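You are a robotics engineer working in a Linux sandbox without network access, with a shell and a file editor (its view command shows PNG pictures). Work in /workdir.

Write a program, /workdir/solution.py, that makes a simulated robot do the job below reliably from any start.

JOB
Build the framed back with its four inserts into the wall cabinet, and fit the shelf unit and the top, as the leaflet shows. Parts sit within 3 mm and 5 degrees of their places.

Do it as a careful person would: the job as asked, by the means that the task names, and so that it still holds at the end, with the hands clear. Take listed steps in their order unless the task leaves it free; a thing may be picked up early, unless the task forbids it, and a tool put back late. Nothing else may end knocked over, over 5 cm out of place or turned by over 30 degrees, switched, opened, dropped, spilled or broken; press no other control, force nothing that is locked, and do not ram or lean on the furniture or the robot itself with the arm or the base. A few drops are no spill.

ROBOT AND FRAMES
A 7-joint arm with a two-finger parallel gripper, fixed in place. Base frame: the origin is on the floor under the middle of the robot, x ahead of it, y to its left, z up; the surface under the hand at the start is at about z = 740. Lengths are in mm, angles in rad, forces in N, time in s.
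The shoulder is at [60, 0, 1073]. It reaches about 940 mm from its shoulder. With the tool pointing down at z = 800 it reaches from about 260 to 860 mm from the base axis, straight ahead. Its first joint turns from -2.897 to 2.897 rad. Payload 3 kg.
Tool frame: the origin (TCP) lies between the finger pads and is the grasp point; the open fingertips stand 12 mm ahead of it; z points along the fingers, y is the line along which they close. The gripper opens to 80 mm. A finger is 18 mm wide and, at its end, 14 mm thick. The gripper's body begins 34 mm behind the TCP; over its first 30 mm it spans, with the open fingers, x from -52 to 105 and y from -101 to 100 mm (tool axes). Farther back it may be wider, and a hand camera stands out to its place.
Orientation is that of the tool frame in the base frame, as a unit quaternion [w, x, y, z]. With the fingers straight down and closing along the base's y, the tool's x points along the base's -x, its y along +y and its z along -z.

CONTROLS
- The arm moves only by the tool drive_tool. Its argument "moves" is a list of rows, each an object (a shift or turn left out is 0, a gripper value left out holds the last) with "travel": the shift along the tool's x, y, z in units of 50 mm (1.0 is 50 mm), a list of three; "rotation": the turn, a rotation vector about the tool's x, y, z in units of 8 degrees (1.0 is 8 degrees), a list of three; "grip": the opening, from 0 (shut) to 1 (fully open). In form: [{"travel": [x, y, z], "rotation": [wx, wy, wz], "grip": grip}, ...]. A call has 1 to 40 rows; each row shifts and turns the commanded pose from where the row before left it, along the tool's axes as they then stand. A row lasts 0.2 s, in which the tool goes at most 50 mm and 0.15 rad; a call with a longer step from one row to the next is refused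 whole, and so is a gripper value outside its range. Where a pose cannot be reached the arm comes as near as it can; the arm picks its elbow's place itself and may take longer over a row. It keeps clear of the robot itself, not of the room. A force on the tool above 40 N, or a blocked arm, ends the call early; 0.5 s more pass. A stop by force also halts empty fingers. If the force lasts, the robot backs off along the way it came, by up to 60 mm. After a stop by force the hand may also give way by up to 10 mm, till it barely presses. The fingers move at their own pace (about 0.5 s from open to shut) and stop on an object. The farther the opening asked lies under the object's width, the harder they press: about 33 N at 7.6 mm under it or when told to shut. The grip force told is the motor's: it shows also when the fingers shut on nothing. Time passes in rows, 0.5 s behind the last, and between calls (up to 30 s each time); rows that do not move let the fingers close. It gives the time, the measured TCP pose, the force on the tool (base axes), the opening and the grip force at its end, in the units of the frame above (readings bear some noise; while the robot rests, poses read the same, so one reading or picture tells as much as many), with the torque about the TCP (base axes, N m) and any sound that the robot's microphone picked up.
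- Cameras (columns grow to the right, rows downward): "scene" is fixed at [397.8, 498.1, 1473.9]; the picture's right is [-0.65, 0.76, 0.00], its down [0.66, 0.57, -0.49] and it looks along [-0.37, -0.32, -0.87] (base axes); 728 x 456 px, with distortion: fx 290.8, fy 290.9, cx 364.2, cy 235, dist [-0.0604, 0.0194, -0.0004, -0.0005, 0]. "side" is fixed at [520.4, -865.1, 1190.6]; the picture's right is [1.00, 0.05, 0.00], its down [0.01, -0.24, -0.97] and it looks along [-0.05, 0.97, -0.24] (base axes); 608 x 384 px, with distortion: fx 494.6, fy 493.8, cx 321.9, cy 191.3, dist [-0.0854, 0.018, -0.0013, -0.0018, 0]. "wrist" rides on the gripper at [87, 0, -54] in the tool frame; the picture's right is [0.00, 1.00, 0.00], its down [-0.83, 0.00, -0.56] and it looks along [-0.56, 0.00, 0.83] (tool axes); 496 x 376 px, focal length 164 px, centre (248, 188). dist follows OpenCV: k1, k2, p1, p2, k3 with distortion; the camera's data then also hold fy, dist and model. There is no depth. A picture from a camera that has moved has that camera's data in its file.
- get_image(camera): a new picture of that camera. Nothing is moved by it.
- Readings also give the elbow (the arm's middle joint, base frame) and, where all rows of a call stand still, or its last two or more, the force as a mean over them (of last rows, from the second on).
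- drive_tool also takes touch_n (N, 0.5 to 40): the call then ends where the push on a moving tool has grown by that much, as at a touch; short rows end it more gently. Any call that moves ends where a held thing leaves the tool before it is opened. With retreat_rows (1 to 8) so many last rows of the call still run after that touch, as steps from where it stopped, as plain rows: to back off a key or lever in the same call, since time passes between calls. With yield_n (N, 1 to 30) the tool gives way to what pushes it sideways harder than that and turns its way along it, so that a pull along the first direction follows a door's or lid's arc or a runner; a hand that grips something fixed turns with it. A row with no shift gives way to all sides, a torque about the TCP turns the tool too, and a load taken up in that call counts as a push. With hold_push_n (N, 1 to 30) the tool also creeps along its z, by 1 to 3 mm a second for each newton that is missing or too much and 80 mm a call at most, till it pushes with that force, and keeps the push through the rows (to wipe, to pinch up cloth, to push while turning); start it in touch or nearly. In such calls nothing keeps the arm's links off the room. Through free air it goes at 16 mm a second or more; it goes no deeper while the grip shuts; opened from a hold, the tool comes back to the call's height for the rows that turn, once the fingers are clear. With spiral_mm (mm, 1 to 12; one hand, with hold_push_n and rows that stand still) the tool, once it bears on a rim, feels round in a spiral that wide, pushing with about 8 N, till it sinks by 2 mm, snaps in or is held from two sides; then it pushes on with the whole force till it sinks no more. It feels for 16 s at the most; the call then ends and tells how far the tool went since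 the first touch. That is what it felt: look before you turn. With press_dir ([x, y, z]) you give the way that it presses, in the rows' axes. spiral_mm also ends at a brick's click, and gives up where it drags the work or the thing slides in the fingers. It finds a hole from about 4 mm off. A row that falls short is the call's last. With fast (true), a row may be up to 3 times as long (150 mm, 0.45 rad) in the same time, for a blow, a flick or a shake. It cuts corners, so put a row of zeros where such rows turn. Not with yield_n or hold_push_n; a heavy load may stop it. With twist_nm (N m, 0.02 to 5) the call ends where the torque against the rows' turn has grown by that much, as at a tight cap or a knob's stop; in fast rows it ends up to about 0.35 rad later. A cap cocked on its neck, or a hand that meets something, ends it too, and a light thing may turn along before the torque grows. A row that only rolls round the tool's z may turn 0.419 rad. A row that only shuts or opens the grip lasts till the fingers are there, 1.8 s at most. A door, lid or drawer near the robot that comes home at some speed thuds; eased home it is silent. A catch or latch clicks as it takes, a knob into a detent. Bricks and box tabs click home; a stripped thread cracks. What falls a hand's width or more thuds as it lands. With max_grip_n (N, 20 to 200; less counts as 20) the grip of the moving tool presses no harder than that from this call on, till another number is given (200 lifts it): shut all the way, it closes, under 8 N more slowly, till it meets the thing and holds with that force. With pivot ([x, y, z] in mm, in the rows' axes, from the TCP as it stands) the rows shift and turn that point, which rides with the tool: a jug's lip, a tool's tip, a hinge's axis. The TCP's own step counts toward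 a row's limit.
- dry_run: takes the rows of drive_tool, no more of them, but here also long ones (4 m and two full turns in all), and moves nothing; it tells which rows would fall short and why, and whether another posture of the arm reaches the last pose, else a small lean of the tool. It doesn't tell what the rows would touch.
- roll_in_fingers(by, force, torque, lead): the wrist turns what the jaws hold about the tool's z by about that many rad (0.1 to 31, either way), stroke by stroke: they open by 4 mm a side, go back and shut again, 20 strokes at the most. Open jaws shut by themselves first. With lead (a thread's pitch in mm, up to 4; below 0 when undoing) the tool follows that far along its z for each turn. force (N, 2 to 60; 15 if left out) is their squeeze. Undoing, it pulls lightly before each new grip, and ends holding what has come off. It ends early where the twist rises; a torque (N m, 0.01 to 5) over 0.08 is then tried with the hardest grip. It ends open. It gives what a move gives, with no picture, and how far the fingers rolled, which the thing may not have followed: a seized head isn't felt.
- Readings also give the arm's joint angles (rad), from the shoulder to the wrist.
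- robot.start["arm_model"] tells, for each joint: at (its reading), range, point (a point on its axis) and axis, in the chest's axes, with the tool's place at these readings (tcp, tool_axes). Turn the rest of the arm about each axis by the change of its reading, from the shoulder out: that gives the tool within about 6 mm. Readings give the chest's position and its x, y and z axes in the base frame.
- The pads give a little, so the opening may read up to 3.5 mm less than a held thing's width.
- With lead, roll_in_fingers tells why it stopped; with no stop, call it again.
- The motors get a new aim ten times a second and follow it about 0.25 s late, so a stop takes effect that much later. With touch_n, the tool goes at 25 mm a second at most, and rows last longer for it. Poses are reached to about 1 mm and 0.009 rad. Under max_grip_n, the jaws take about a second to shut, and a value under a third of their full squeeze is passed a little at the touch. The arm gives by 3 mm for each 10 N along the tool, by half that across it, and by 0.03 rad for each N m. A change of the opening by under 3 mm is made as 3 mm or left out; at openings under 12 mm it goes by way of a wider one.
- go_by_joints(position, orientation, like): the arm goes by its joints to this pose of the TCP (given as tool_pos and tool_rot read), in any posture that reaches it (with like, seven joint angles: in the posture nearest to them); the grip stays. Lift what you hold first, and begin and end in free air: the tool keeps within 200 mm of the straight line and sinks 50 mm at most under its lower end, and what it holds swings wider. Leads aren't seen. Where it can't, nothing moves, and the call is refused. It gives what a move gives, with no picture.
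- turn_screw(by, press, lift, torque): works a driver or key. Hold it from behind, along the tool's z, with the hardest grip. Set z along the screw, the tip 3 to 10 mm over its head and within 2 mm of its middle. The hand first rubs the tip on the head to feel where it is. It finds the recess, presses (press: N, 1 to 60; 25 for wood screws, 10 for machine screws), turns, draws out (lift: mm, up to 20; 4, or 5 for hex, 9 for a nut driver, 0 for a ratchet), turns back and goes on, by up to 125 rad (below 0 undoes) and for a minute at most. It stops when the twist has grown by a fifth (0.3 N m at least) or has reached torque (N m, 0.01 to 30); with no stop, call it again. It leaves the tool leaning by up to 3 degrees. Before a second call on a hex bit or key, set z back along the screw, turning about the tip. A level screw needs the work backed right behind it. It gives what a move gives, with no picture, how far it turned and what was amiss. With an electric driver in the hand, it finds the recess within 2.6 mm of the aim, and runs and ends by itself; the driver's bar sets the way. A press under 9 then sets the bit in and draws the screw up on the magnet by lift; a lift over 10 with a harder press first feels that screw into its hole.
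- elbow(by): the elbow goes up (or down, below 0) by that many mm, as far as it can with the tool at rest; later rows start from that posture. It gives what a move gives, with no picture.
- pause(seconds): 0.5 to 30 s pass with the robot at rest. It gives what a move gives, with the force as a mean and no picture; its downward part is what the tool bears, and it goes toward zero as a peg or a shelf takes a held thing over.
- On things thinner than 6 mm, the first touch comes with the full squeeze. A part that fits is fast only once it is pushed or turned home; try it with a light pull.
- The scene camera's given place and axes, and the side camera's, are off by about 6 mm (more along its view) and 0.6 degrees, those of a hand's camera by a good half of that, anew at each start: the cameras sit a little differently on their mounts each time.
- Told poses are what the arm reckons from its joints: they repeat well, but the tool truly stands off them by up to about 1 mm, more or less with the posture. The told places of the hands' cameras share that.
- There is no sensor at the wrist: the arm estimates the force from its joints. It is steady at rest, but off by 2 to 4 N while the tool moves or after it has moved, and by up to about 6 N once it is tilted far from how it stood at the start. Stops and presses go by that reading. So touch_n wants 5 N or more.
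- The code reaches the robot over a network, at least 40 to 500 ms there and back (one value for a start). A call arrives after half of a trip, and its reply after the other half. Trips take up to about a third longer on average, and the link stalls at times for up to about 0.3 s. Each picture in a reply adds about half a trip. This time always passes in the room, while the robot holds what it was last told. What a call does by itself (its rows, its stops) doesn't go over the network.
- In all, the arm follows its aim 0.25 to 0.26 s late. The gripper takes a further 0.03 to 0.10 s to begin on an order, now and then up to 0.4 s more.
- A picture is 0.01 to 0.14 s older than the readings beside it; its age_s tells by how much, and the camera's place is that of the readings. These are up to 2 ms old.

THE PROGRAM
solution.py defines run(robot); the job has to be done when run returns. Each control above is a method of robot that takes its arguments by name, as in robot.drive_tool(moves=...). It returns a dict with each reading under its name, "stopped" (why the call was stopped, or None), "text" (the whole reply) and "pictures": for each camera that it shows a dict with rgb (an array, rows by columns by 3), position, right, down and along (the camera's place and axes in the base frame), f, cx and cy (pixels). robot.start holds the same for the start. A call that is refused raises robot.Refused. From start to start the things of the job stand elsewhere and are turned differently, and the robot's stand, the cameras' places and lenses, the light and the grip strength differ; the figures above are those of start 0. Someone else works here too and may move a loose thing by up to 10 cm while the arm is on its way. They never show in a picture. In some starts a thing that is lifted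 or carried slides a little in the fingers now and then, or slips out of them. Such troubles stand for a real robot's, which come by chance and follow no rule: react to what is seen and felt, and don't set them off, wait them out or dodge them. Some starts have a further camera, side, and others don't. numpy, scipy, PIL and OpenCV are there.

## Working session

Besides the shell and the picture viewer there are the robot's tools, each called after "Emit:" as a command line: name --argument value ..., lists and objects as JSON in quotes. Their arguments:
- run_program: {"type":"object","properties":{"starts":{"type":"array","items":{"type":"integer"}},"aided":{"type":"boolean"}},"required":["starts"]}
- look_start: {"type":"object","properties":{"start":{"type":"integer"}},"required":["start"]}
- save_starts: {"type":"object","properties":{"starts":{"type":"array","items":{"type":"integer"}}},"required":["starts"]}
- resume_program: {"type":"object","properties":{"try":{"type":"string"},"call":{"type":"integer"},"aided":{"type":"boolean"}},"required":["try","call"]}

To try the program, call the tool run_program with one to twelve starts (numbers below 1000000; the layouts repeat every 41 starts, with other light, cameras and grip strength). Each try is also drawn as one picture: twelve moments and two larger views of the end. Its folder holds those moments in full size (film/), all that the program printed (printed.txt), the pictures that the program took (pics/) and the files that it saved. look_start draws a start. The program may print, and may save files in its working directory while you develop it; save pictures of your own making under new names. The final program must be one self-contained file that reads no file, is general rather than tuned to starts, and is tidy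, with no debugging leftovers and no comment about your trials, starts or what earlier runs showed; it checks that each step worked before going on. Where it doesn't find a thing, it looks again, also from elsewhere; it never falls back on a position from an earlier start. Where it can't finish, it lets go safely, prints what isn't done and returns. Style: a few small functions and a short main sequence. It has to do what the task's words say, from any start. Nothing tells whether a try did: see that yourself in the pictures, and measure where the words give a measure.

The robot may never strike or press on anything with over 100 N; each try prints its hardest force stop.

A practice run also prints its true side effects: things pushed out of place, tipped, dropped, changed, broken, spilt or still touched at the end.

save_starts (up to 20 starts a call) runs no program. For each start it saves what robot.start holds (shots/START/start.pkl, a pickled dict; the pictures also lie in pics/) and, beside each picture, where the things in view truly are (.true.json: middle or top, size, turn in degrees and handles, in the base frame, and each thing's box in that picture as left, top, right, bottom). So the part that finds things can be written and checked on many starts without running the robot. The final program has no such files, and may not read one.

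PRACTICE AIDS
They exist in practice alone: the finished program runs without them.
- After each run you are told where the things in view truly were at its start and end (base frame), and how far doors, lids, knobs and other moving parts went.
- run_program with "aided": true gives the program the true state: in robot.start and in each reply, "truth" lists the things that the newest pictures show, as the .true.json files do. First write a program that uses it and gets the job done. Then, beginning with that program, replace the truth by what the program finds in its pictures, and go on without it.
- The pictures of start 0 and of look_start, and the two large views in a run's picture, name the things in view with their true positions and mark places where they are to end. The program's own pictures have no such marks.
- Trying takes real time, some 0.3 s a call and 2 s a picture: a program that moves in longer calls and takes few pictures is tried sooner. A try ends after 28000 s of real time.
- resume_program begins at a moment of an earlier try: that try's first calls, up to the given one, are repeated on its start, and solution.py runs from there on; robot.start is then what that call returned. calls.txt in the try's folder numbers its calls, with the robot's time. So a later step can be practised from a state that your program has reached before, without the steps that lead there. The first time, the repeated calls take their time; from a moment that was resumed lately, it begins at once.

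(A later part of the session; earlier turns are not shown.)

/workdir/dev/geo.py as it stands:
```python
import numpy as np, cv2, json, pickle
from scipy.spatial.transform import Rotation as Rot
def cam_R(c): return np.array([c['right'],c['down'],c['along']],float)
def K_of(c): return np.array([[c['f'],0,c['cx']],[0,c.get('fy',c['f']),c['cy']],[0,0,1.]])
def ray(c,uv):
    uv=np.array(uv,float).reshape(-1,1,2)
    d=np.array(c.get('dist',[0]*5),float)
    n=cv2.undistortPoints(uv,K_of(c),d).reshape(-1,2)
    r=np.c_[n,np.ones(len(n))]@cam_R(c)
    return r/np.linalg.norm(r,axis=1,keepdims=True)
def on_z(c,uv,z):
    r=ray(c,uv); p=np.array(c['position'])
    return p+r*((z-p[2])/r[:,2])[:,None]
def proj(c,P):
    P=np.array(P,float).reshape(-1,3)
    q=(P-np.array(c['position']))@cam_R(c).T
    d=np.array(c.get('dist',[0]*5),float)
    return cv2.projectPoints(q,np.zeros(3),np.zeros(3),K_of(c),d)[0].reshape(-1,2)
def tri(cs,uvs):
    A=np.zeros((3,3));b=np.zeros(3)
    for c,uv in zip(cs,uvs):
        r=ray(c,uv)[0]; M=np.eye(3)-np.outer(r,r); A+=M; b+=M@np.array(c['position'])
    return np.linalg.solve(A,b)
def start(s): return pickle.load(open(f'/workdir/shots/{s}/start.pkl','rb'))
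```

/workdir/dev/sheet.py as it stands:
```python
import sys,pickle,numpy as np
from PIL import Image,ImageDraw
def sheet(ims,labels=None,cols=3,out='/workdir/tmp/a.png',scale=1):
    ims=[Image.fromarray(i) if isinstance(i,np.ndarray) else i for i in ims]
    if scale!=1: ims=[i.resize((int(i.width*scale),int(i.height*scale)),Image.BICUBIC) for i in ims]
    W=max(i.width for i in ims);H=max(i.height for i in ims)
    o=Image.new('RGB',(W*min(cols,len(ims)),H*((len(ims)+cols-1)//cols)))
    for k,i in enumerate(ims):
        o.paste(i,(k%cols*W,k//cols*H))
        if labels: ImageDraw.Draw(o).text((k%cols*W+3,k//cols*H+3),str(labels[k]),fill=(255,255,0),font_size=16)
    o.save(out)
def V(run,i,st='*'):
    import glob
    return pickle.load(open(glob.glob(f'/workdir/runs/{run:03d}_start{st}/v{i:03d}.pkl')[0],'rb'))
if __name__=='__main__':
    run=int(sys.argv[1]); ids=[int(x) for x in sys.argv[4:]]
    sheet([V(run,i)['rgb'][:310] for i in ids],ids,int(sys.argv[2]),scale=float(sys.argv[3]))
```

View /workdir/tmp/a.png

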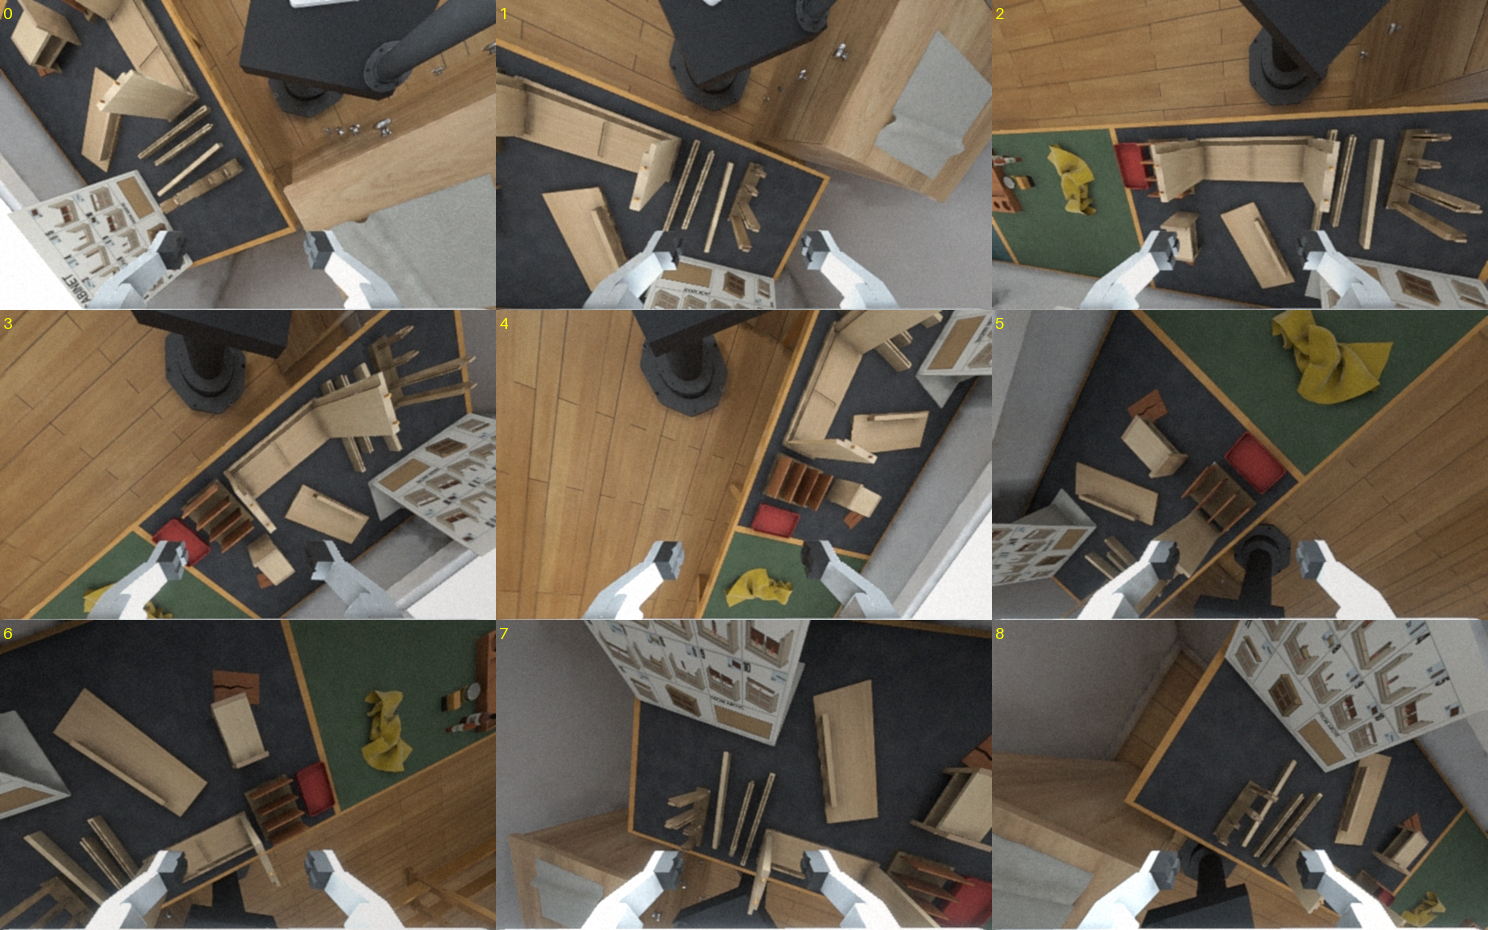

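View /workdir/tmp/b.png

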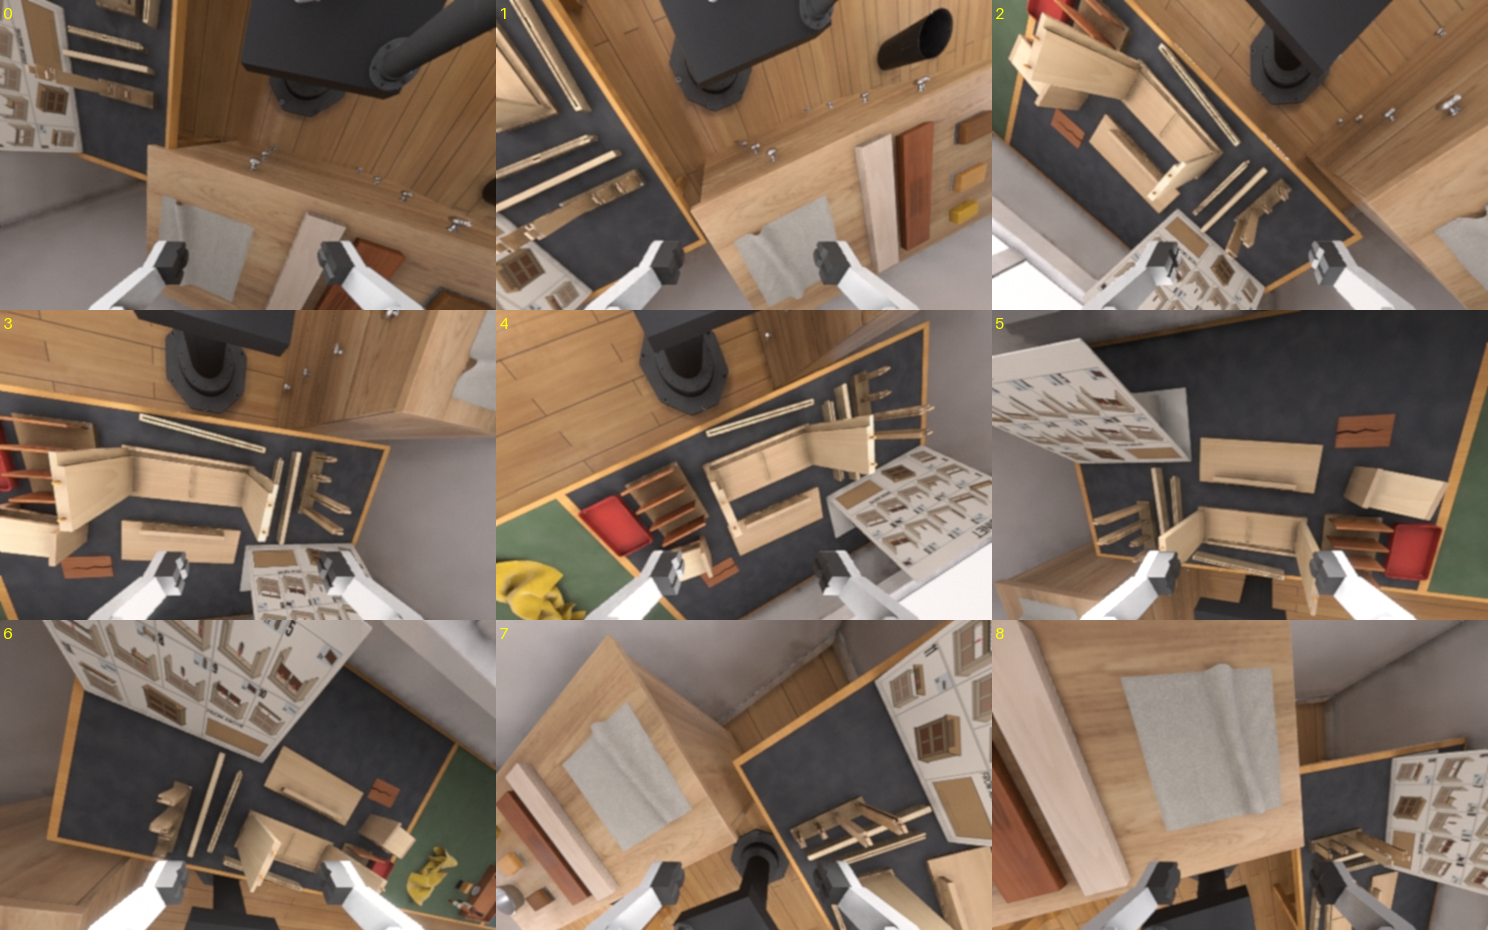

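```bash
cd /workdir/dev; python -c "
from geo import *
import glob
np.set_printoptions(suppress=True,precision=1,linewidth=200)
s=start(0); print(list(s)); 
for i in range(40):
    s=start(i); w=s['pictures']['wrist']
    print(i,s['tool_pos'],s['chest position'],np.array(s['joint angles']).round(1),w['f'],w['cx'],w['cy'],w['rgb'].shape)
for i in (1,10,11,14,19,25,28,30,31,32,35,37,39):
    T={}
    for f in glob.glob(f'../shots/{i}/pics/*true.json'):
        for t in json.load(open(f))['things']: T[(t['name'],tuple(t['centre']))]=t
    print(i,' | '.join('%s %d,%d,%d y%d'%(k[0].split()[-1][:4]+('F' if t['tilt']>90 else ''),*k[1],t['yaw']) for k,t in sorted(T.items()) if 'munt' not in k[0] and 'insert' not in k[0]), [(k[1][:2],t['yaw']) for k,t in sorted(T.items()) if 'insert' in k[0]][:1])
"
```

```text
['stopped', 'text', 'clock', 'tool_pos', 'tool_rot', 'wrist_force', 'torque', 'gripper_width', 'grip_force', 'joint angles', 'elbow', 'chest position', 'chest axes', 'pictures', 'arm_model']
0 [346.1, 340.2, 1077.2] [0.0, -0.1, 1072.9] [ 0.9 -0.3  0.   2.4  0.   1.1  0.9] 164.0 248.0 188.0 (376, 496, 3)
1 [389.2, 129.4, 1124.4] [-0.0, 0.0, 1072.9] [ 0.3 -0.6  0.   2.5  0.   1.2  0.4] 164.0 248.0 188.0 (376, 496, 3)
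2 [503.7, -80.6, 1043.3] [-0.0, 0.1, 1073.1] [-0.  -0.3 -0.1  2.4 -0.   1.  -0.1] 164.0 248.0 188.0 (376, 496, 3)
3 [390.7, -51.8, 1090.8] [-0.0, -0.0, 1073.0] [-0.1 -0.7 -0.1  2.7 -0.   1.2 -0.1] 164.0 248.0 188.0 (376, 496, 3)
4 [271.9, 449.9, 1028.2] [0.1, -0.1, 1073.1] [ 1.1 -0.1  0.   2.3  0.   0.9  1.1] 164.0 248.0 188.0 (376, 496, 3)
5 [428.1, 216.2, 1106.4] [-0.0, -0.0, 1072.9] [ 0.5 -0.4  0.   2.4  0.   1.1  0.5] 164.0 248.0 188.0 (376, 496, 3)
6 [464.8, 36.7, 1115.8] [0.2, 0.0, 1073.0] [ 0.1 -0.5  0.   2.4  0.   1.2  0.1] 164.0 248.0 188.0 (376, 496, 3)
7 [348.8, 437.8, 1069.5] [-0.0, 0.1, 1072.9] [ 1.  -0.1  0.   2.2  0.   1.1  1. ] 164.0 248.0 188.0 (376, 496, 3)
8 [314.5, 463.1, 1118.8] [-0.0, -0.1, 1073.0] [ 1.  -0.1  0.   2.   0.   1.2  1.1] 164.0 248.0 188.0 (376, 496, 3)
9 [198.2, 501.3, 1122.9] [-0.0, 0.0, 1073.2] [ 1.3 -0.1  0.   2.1  0.   1.2  1.3] 164.0 248.0 188.0 (376, 496, 3)
10 [392.8, 284.1, 1079.4] [0.1, -0.0, 1073.2] [ 0.7 -0.3  0.   2.4  0.   1.1  0.7] 164.0 248.0 188.0 (376, 496, 3)
11 [377.3, 221.3, 1094.2] [0.1, 0.3, 1073.0] [ 0.6 -0.5  0.   2.5  0.   1.1  0.6] 164.0 248.0 188.0 (376, 496, 3)
12 [248.1, 328.1, 1040.9] [-0.1, 0.1, 1073.2] [ 1.  -0.5  0.   2.6  0.   1.   1. ] 164.0 248.0 188.0 (376, 496, 3)
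13 [479.1, 76.5, 1036.0] [0.0, 0.1, 1073.0] [ 0.2 -0.3  0.   2.5  0.   1.   0.2] 164.0 248.0 188.0 (376, 496, 3)
14 [151.1, 375.3, 1025.3] [0.0, -0.0, 1073.1] [ 1.3 -0.4  0.   2.6  0.   0.9  1.3] 164.0 248.0 188.0 (376, 496, 3)
15 [363.5, 425.8, 1057.5] [-0.0, -0.0, 1073.0] [ 0.9 -0.1  0.   2.2  0.   1.   1. ] 164.0 248.0 188.0 (376, 496, 3)
16 [390.5, 167.6, 1018.5] [0.0, 0.2, 1073.2] [ 0.4 -0.5  0.   2.7  0.   0.9  0.5] 164.0 248.0 188.0 (376, 496, 3)
17 [431.1, 219.9, 1102.1] [-0.2, 0.0, 1073.0] [ 0.5 -0.4  0.   2.4  0.   1.1  0.5] 164.0 248.0 188.0 (376, 496, 3)
18 [375.9, 11.1, 1082.1] [0.0, -0.0, 1073.0] [ 0.2 -0.8 -0.1  2.7 -0.1  1.2  0.1] 164.0 248.0 188.0 (376, 496, 3)
19 [92.5, 537.4, 1112.0] [0.2, 0.0, 1073.0] [ 1.4 -0.1  0.1  2.   0.   1.2  1.5] 164.0 248.0 188.0 (376, 496, 3)
20 [494.7, 173.3, 1047.6] [0.1, 0.0, 1072.9] [ 0.4 -0.2  0.   2.4  0.   1.   0.4] 164.0 248.0 188.0 (376, 496, 3)
21 [395.5, 112.1, 1063.7] [-0.0, -0.1, 1073.0] [ 0.3 -0.6 -0.   2.7 -0.   1.1  0.3] 164.0 248.0 188.0 (376, 496, 3)
22 [383.0, -297.7, 1025.5] [-0.0, -0.0, 1072.9] [ 0.1 -0.4 -0.8  2.5 -0.4  1.  -0.5] 164.0 248.0 188.0 (376, 496, 3)
23 [446.6, 34.6, 1019.7] [0.0, -0.0, 1072.9] [ 0.1 -0.4  0.   2.6  0.   0.9  0.1] 164.0 248.0 188.0 (376, 496, 3)
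24 [430.8, 252.7, 1125.3] [0.0, 0.1, 1073.0] [ 0.6 -0.3  0.   2.3  0.   1.2  0.6] 164.0 248.0 188.0 (376, 496, 3)
25 [517.4, -60.9, 1029.2] [0.0, -0.1, 1073.1] [ 0.  -0.2 -0.1  2.4 -0.   0.9 -0.1] 164.0 248.0 188.0 (376, 496, 3)
26 [405.0, -58.9, 1082.5] [0.0, -0.0, 1073.1] [-0.1 -0.6 -0.   2.6 -0.   1.1 -0.2] 164.0 248.0 188.0 (376, 496, 3)
27 [113.2, 504.3, 1057.3] [-0.0, 0.1, 1073.1] [ 1.3 -0.1  0.1  2.2  0.   1.   1.5] 164.0 248.0 188.0 (376, 496, 3)
28 [108.1, 446.1, 1023.3] [0.2, 0.2, 1073.0] [ 1.3 -0.2  0.2  2.5  0.   0.9  1.4] 164.0 248.0 188.0 (376, 496, 3)
29 [173.0, 400.4, 1124.8] [-0.0, -0.0, 1073.1] [ 1.3 -0.4  0.   2.4  0.   1.2  1.3] 164.0 248.0 188.0 (376, 496, 3)
30 [219.1, 455.8, 1021.6] [0.1, -0.0, 1073.1] [ 1.2 -0.1  0.   2.4  0.   0.9  1.2] 164.0 248.0 188.0 (376, 496, 3)
31 [403.3, 77.2, 1095.5] [-0.1, 0.0, 1073.0] [ 0.2 -0.6  0.   2.6  0.   1.2  0.2] 164.0 248.0 188.0 (376, 496, 3)
32 [268.6, 477.6, 1038.2] [-0.0, -0.1, 1072.9] [ 1.2 -0.   0.   2.2  0.   1.   1.2] 164.0 248.0 188.0 (376, 496, 3)
33 [124.3, 435.8, 1089.7] [-0.1, -0.2, 1073.0] [ 1.3 -0.3  0.1  2.4  0.   1.1  1.4] 164.0 248.0 188.0 (376, 496, 3)
34 [459.8, 92.4, 1061.2] [0.0, 0.1, 1073.0] [ 0.2 -0.4  0.   2.5  0.   1.   0.2] 164.0 248.0 188.0 (376, 496, 3)
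35 [256.8, 397.9, 1074.0] [0.0, 0.1, 1073.0] [ 1.1 -0.3  0.   2.4  0.   1.1  1.1] 164.0 248.0 188.0 (376, 496, 3)
36 [295.5, 475.3, 1119.6] [0.1, 0.0, 1073.0] [ 1.1 -0.1  0.   2.   0.   1.2  1.1] 164.0 248.0 188.0 (376, 496, 3)
37 [376.0, 306.4, 1080.2] [-0.0, -0.0, 1073.0] [ 0.7 -0.3  0.   2.4  0.   1.1  0.8] 164.0 248.0 188.0 (376, 496, 3)
38 [198.9, 411.7, 1063.8] [-0.2, 0.0, 1073.2] [ 1.2 -0.3  0.   2.4  0.   1.   1.2] 164.0 248.0 188.0 (376, 496, 3)
39 [404.0, -5.6, 1079.6] [0.1, -0.0, 1072.9] [-0.  -0.7 -0.   2.7 -0.   1.1 -0. ] 164.0 248.0 188.0 (376, 496, 3)
1 boar 554,486,759 y83 | railF 172,603,755 y48 | rail 286,548,755 y48 | stil 119,617,828 y135 | stil 157,655,828 y-45 | unit 733,236,788 y13 | rail 219,574,754 y45 | carc 329,315,847 y-38 [((482.0, 98.0), -45.0)]
10 boar 560,522,759 y-29 | railF 189,603,755 y47 | rail 276,543,755 y41 | stil 119,617,828 y135 | stil 157,655,828 y-45 | unit 770,213,788 y-152 | rail 247,585,754 y40 | carc 380,365,847 y-50 [((482.0, 98.0), -45.0)]
11 boar 594,480,759 y-116 | railF 220,609,755 y46 | rail 286,578,755 y42 | stil 154,652,828 y135 | stil 192,690,828 y-45 | unit 796,311,788 y-26 | rail 253,600,754 y45 | carc 354,329,847 y128 [((518.0, 133.0), -45.0)]
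14 boar 539,568,759 y-45 | railF 205,701,755 y49 | rail 252,633,755 y44 | stil 154,723,828 y135 | stil 192,761,828 y-45 | unit 750,328,788 y47 | rail 192,628,754 y-135 | carc 375,443,847 y110 [((518.0, 204.0), -45.0)]Traceback (most recent call last):
  File "<string>", line 13, in <module>
    print(i,' | '.join('%s %d,%d,%d y%d'%(k[0].split()[-1][:4]+('F' if t['tilt']>90 else ''),*k[1],t['yaw']) for k,t in sorted(T.items()) if 'munt' not in k[0] and 'insert' not in k[0]), [(k[1][:2],t['yaw']) for k,t in sorted(T.items()) if 'insert' in k[0]][:1])
            ~~~~~~~~~~^^^^^^^^^^^^^^^^^^^^^^^^^^^^^^^^^^^^^^^^^^^^^^^^^^^^^^^^^^^^^^^^^^^^^^^^^^^^^^^^^^^^^^^^^^^^^^^^^^^^^^^^^^^^^^^^^^^^^^^^^^^^^^^^^^^^^^^^^^^^^^^^^^^^^^^^^^^^^^^^^^^
  File "<string>", line 13, in <genexpr>
    print(i,' | '.join('%s %d,%d,%d y%d'%(k[0].split()[-1][:4]+('F' if t['tilt']>90 else ''),*k[1],t['yaw']) for k,t in sorted(T.items()) if 'munt' not in k[0] and 'insert' not in k[0]), [(k[1][:2],t['yaw']) for k,t in sorted(T.items()) if 'insert' in k[0]][:1])
                                                                       ~^^^^^^^^
KeyError: 'tilt'
```

```bash
cd /workdir/dev; python -c "
from geo import *
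for i in range(40):
    s=start(i); print(i,np.round(s['pictures']['scene']['position']),end='; ')
"; cat hand.py m2.py leaf.py | head -70; cat ../runs/009_start0/calls.txt | head -8
```

```text
0 [ 398.  498. 1474.]; 1 [ 398.  648. 1474.]; 2 [ 400.  647. 1473.]; 3 [ 220. -645. 1476.]; 4 [ 399. -495. 1316.]; 5 [ 398.  647. 1314.]; 6 [ 400. -496. 1474.]; 7 [ 398. -646. 1475.]; 8 [ 401. -495. 1316.]; 9 [ 399.  648. 1473.]; 10 [ 402. -496. 1475.]; 11 [ 400.  647. 1314.]; 12 [ 400. -496. 1474.]; 13 [ 221. -644. 1318.]; 14 [ 399.  648. 1473.]; 15 [ 397. -644. 1476.]; 16 [  52.  499. 1473.]; 17 [ 219. -646. 1474.]; 18 [ 401.  648. 1473.]; 19 [ 402. -495. 1476.]; 20 [ 224. -496. 1316.]; 21 [  54. -496. 1477.]; 22 [  55. -498. 1315.]; 23 [  54.  500. 1474.]; 24 [ 221. -494. 1478.]; 25 [ 400.  647. 1474.]; 26 [ 399.  498. 1474.]; 27 [ 398. -646. 1474.]; 28 [ 399.  648. 1472.]; 29 [ 400.  500. 1473.]; 30 [ 400. -645. 1477.]; 31 [ 400.  498. 1473.]; 32 [ 400.  648. 1473.]; 33 [ 398.  648. 1313.]; 34 [ 220. -494. 1317.]; 35 [ 398. -495. 1476.]; 36 [ 223. -497. 1475.]; 37 [  52.  500. 1474.]; 38 [ 400.  648. 1473.]; 39 [ 398.  647. 1474.]; from kin import *; from geo import *; from sheet import *
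import itertools
H=[(-22,22,-102,102,-50,-34),(-32,32,-102,102,-100,-50),(-53,-25,-25,25,-98,-48),(70,112,-16,16,-82,-42),(30,80,-6,6,-105,-60),
 (-9,9,40,55,-6,12),(-10.5,10.5,40,61,-20,-6),(-10.5,10.5,40,67,-34,-20),(-9,9,-55,-40,-6,12),(-10.5,10.5,-61,-40,-20,-6),(-10.5,10.5,-67,-40,-34,-20)]
L=[]
for s in range(40):
    d=start(s); T=franka(d['arm_model']['at'])[-1]
    for cam in ('scene','side'):
        c=d['pictures'][cam]; P=T[:3,3]+[-20,0,50]; z=(P-c['position'])@c['along']; u=proj(c,P)[0]; r=c['f']/z*130
        if z>0 and r*.6<u[0]<c['rgb'].shape[1]-r*.6 and r*.5<u[1]<c['rgb'].shape[0]-r*.5:
            dv=(P-c['position']);dv/=np.linalg.norm(dv); L.append((r,s,cam,u,dv))
L.sort(key=lambda x:-x[0]); ims=[];lab=[]
sel=[l for l in L if abs(l[4][1])>.93][:4]+[l for l in L if l[4][0]<-.25][:2]+[l for l in L if l[4][0]>.6][:2]
for r,s,cam,u,dv in sel:
    d=start(s); c=d['pictures'][cam]; T=franka(d['arm_model']['at'])[-1]; z=220/r
    im=cv2.warpAffine(c['rgb'],np.array([[z,0,220-z*u[0]],[0,z,220-z*u[1]]]),(440,440),flags=cv2.INTER_CUBIC)
    for b in H:
        C=np.array(list(itertools.product(b[0:2],b[2:4],b[4:6]))); p=(proj(c,C@T[:3,:3].T+T[:3,3])-.5-u)*z+220
        for i in range(8):
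            for k in (1,2,4):
                if not i&k: cv2.line(im,tuple(p[i].astype(int)),tuple(p[i|k].astype(int)),(0,255,0),1)
    ims.append(im);lab.append(f'{s}{cam}')
sheet(ims,lab,4)
from m1 import *
he,bodies,vd=pickle.load(open('m1.pkl','rb'))
for v,(d,f,k1) in zip(views,vd): v.d=d
def loc(i,u,z,T):
    v=views[i]; cam=v.pose()@he; r=cam[:3,:3]@np.r_[(np.array(u)/1.2-.5-v.c)/v.f,1]; return app(np.linalg.inv(T),cam[:3,3]+r*(740.5+z-cam[2,3])/r[2])
Tr=P2(100.2,597.2,740.5,-45);Ti=P2(535.05,149.9,740.5,-45)
for z in (10,16):
  print([loc(24,u,z,Tr) for u in ((1409-1190,457-372),(1620-1190,457-372))],[loc(27,u,z,Tr) for u in ((1457-1190,821-744),(1511-1190,821-744))])
  print([loc(31,u,z,Ti) for u in ((774-595,1302-1116),(1007-595,1302-1116))],[loc(5,u,z,Ti) for u in ((1447-1190,40),(1445-1190,189))])
rack=Shape([(-23,23,-104,104,0,16)]); irack=Shape([(-62,62,-92,92,0,10)])
bodies+=[(rack,Tr),(irack,Ti)]
for r in (5,4,3,2,2,1.5): bundle(views,he,bodies,r,dims=True,only=(14,15))
for k in (14,15): print(pp(bodies[k][1]),bodies[k][0].g)
# dowels
for (i,u),(j,w) in (((5,(1479-1190,141)),(7,(936-595,596-372))),((5,(1481-1190,241)),(7,(1044-595,596-372)))):
    print(loc(i,u,213,bodies[0][1]),loc(j,w,213,bodies[0][1]))
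print(loc(6,(292,510-372),213,bodies[0][1]),loc(6,(294,611-372),213,bodies[0][1]))
from geo import *
import glob
from PIL import Image
from scipy.optimize import minimize
fs=sorted(glob.glob('../runs/006_start1/v*.pkl'))
V=[pickle.load(open(f,'rb')) for f in fs][2:]
B=Rot.from_euler('z',45,degrees=True).as_matrix()
def plane(x):
    a=np.radians(30+x[1]); Bq=Rot.from_euler('z',45+x[2],degrees=True).as_matrix()
    up=Bq@np.array([np.sin(a),0,np.cos(a)]); n=Bq@np.array([-np.cos(a),0,np.sin(a)]); right=Bq@np.array([0,-1.,0])
    return np.array([342,891,873.])+n*x[0],right,up,n
def warp(c,x,res):
    o,right,up,n=plane(x)
    xs=np.arange(-215,215,res); ys=np.arange(155,-155,-res)
    P=o+xs[None,:,None]*right+ys[:,None,None]*up
    q=(P-c['position'])@cam_R(c).T
    u=(c['cx']+c['f']*q[...,0]/q[...,2]).astype('f4'); v=(c['cy']+c['f']*q[...,1]/q[...,2]).astype('f4')
    im=cv2.remap(c['rgb'],u-.5,v-.5,cv2.INTER_CUBIC)
    w=(q[...,2]>10)&(u>2)&(u<493)&(v>2)&(v<222)
    return im.astype('f4'),w*(100/np.maximum(q[...,2],10))**3
def cost(x):
    L=[warp(c,x,1.5) for c in V]
    G=[cv2.cvtColor(i,cv2.COLOR_RGB2GRAY) for i,w in L]; G=[g-cv2.GaussianBlur(g,(0,0),5) for g in G]; W=np.array([w>.3 for i,w in L])
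    m=(np.array(G)*W).sum(0)/(W.sum(0)+1e-9)
    return (((np.array(G)-m)**2)*W).sum()/W.sum()
b=min(((cost([d,0,-1]),d) for d in range(0,45,3)));print(b)
r=minimize(cost,[b[1],0,-1],method='Nelder-Mead',options=dict(initial_simplex=np.array([b[1],0,-1])+np.r_[np.zeros((1,3)),np.eye(3)*2],maxfev=80));print(r.x,r.fun)
S=0;W=0
for c in V:
    i,w=warp(c,r.x,.25); w=(w.astype("f8")*cv2.GaussianBlur((w>0).astype("f4"),(0,0),20)*np.exp(-((np.arange(w.shape[1])*.25-215-(c["position"]-plane(r.x)[0])@plane(r.x)[1])/200)**2))**12; S=S+i*w[...,None]; W=W+w
1 1.0 s drive_tool
2 3.3 s go_by_joints
3 4.5 s pause
4 4.6 s get_image
5 6.6 s go_by_joints
6 7.8 s pause
7 7.9 s get_image
8 10.2 s go_by_joints
```

```bash
cd /workdir/dev; python -c "
from geo import *
from sheet import *
ims=[];lab=[]
for i in (5,11,33,4,13,22,34,20):
    s=start(i); c=s['pictures']['side']; u=proj(c,s['pictures']['scene']['position'])[0]
    im=c['rgb'].copy(); cv2.circle(im,tuple(u.astype(int)),12,(0,255,0),1); print(i,u,im.shape)
    ims.append(im);lab.append(i)
for i in (5,): ims.append(start(i)['pictures']['scene']['rgb']); lab.append(i)
sheet(ims,lab,3,scale=.8)
"
```

```text
5 [270.12728401 -22.81417478] (384, 608, 3)
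11 [284.4709567  -23.78508413] (384, 608, 3)
33 [291.63752584 -52.43763308] (384, 608, 3)
4 [812.33294646 -17.54397661] (384, 608, 3)
13 [1964.14155453  850.74503336] (384, 608, 3)
22 [ 361.44467026 -117.10338957] (384, 608, 3)
34 [1.09555538e+08 4.90303302e+07] (384, 608, 3)
20 [-171.1771735   135.64608896] (384, 608, 3)
```

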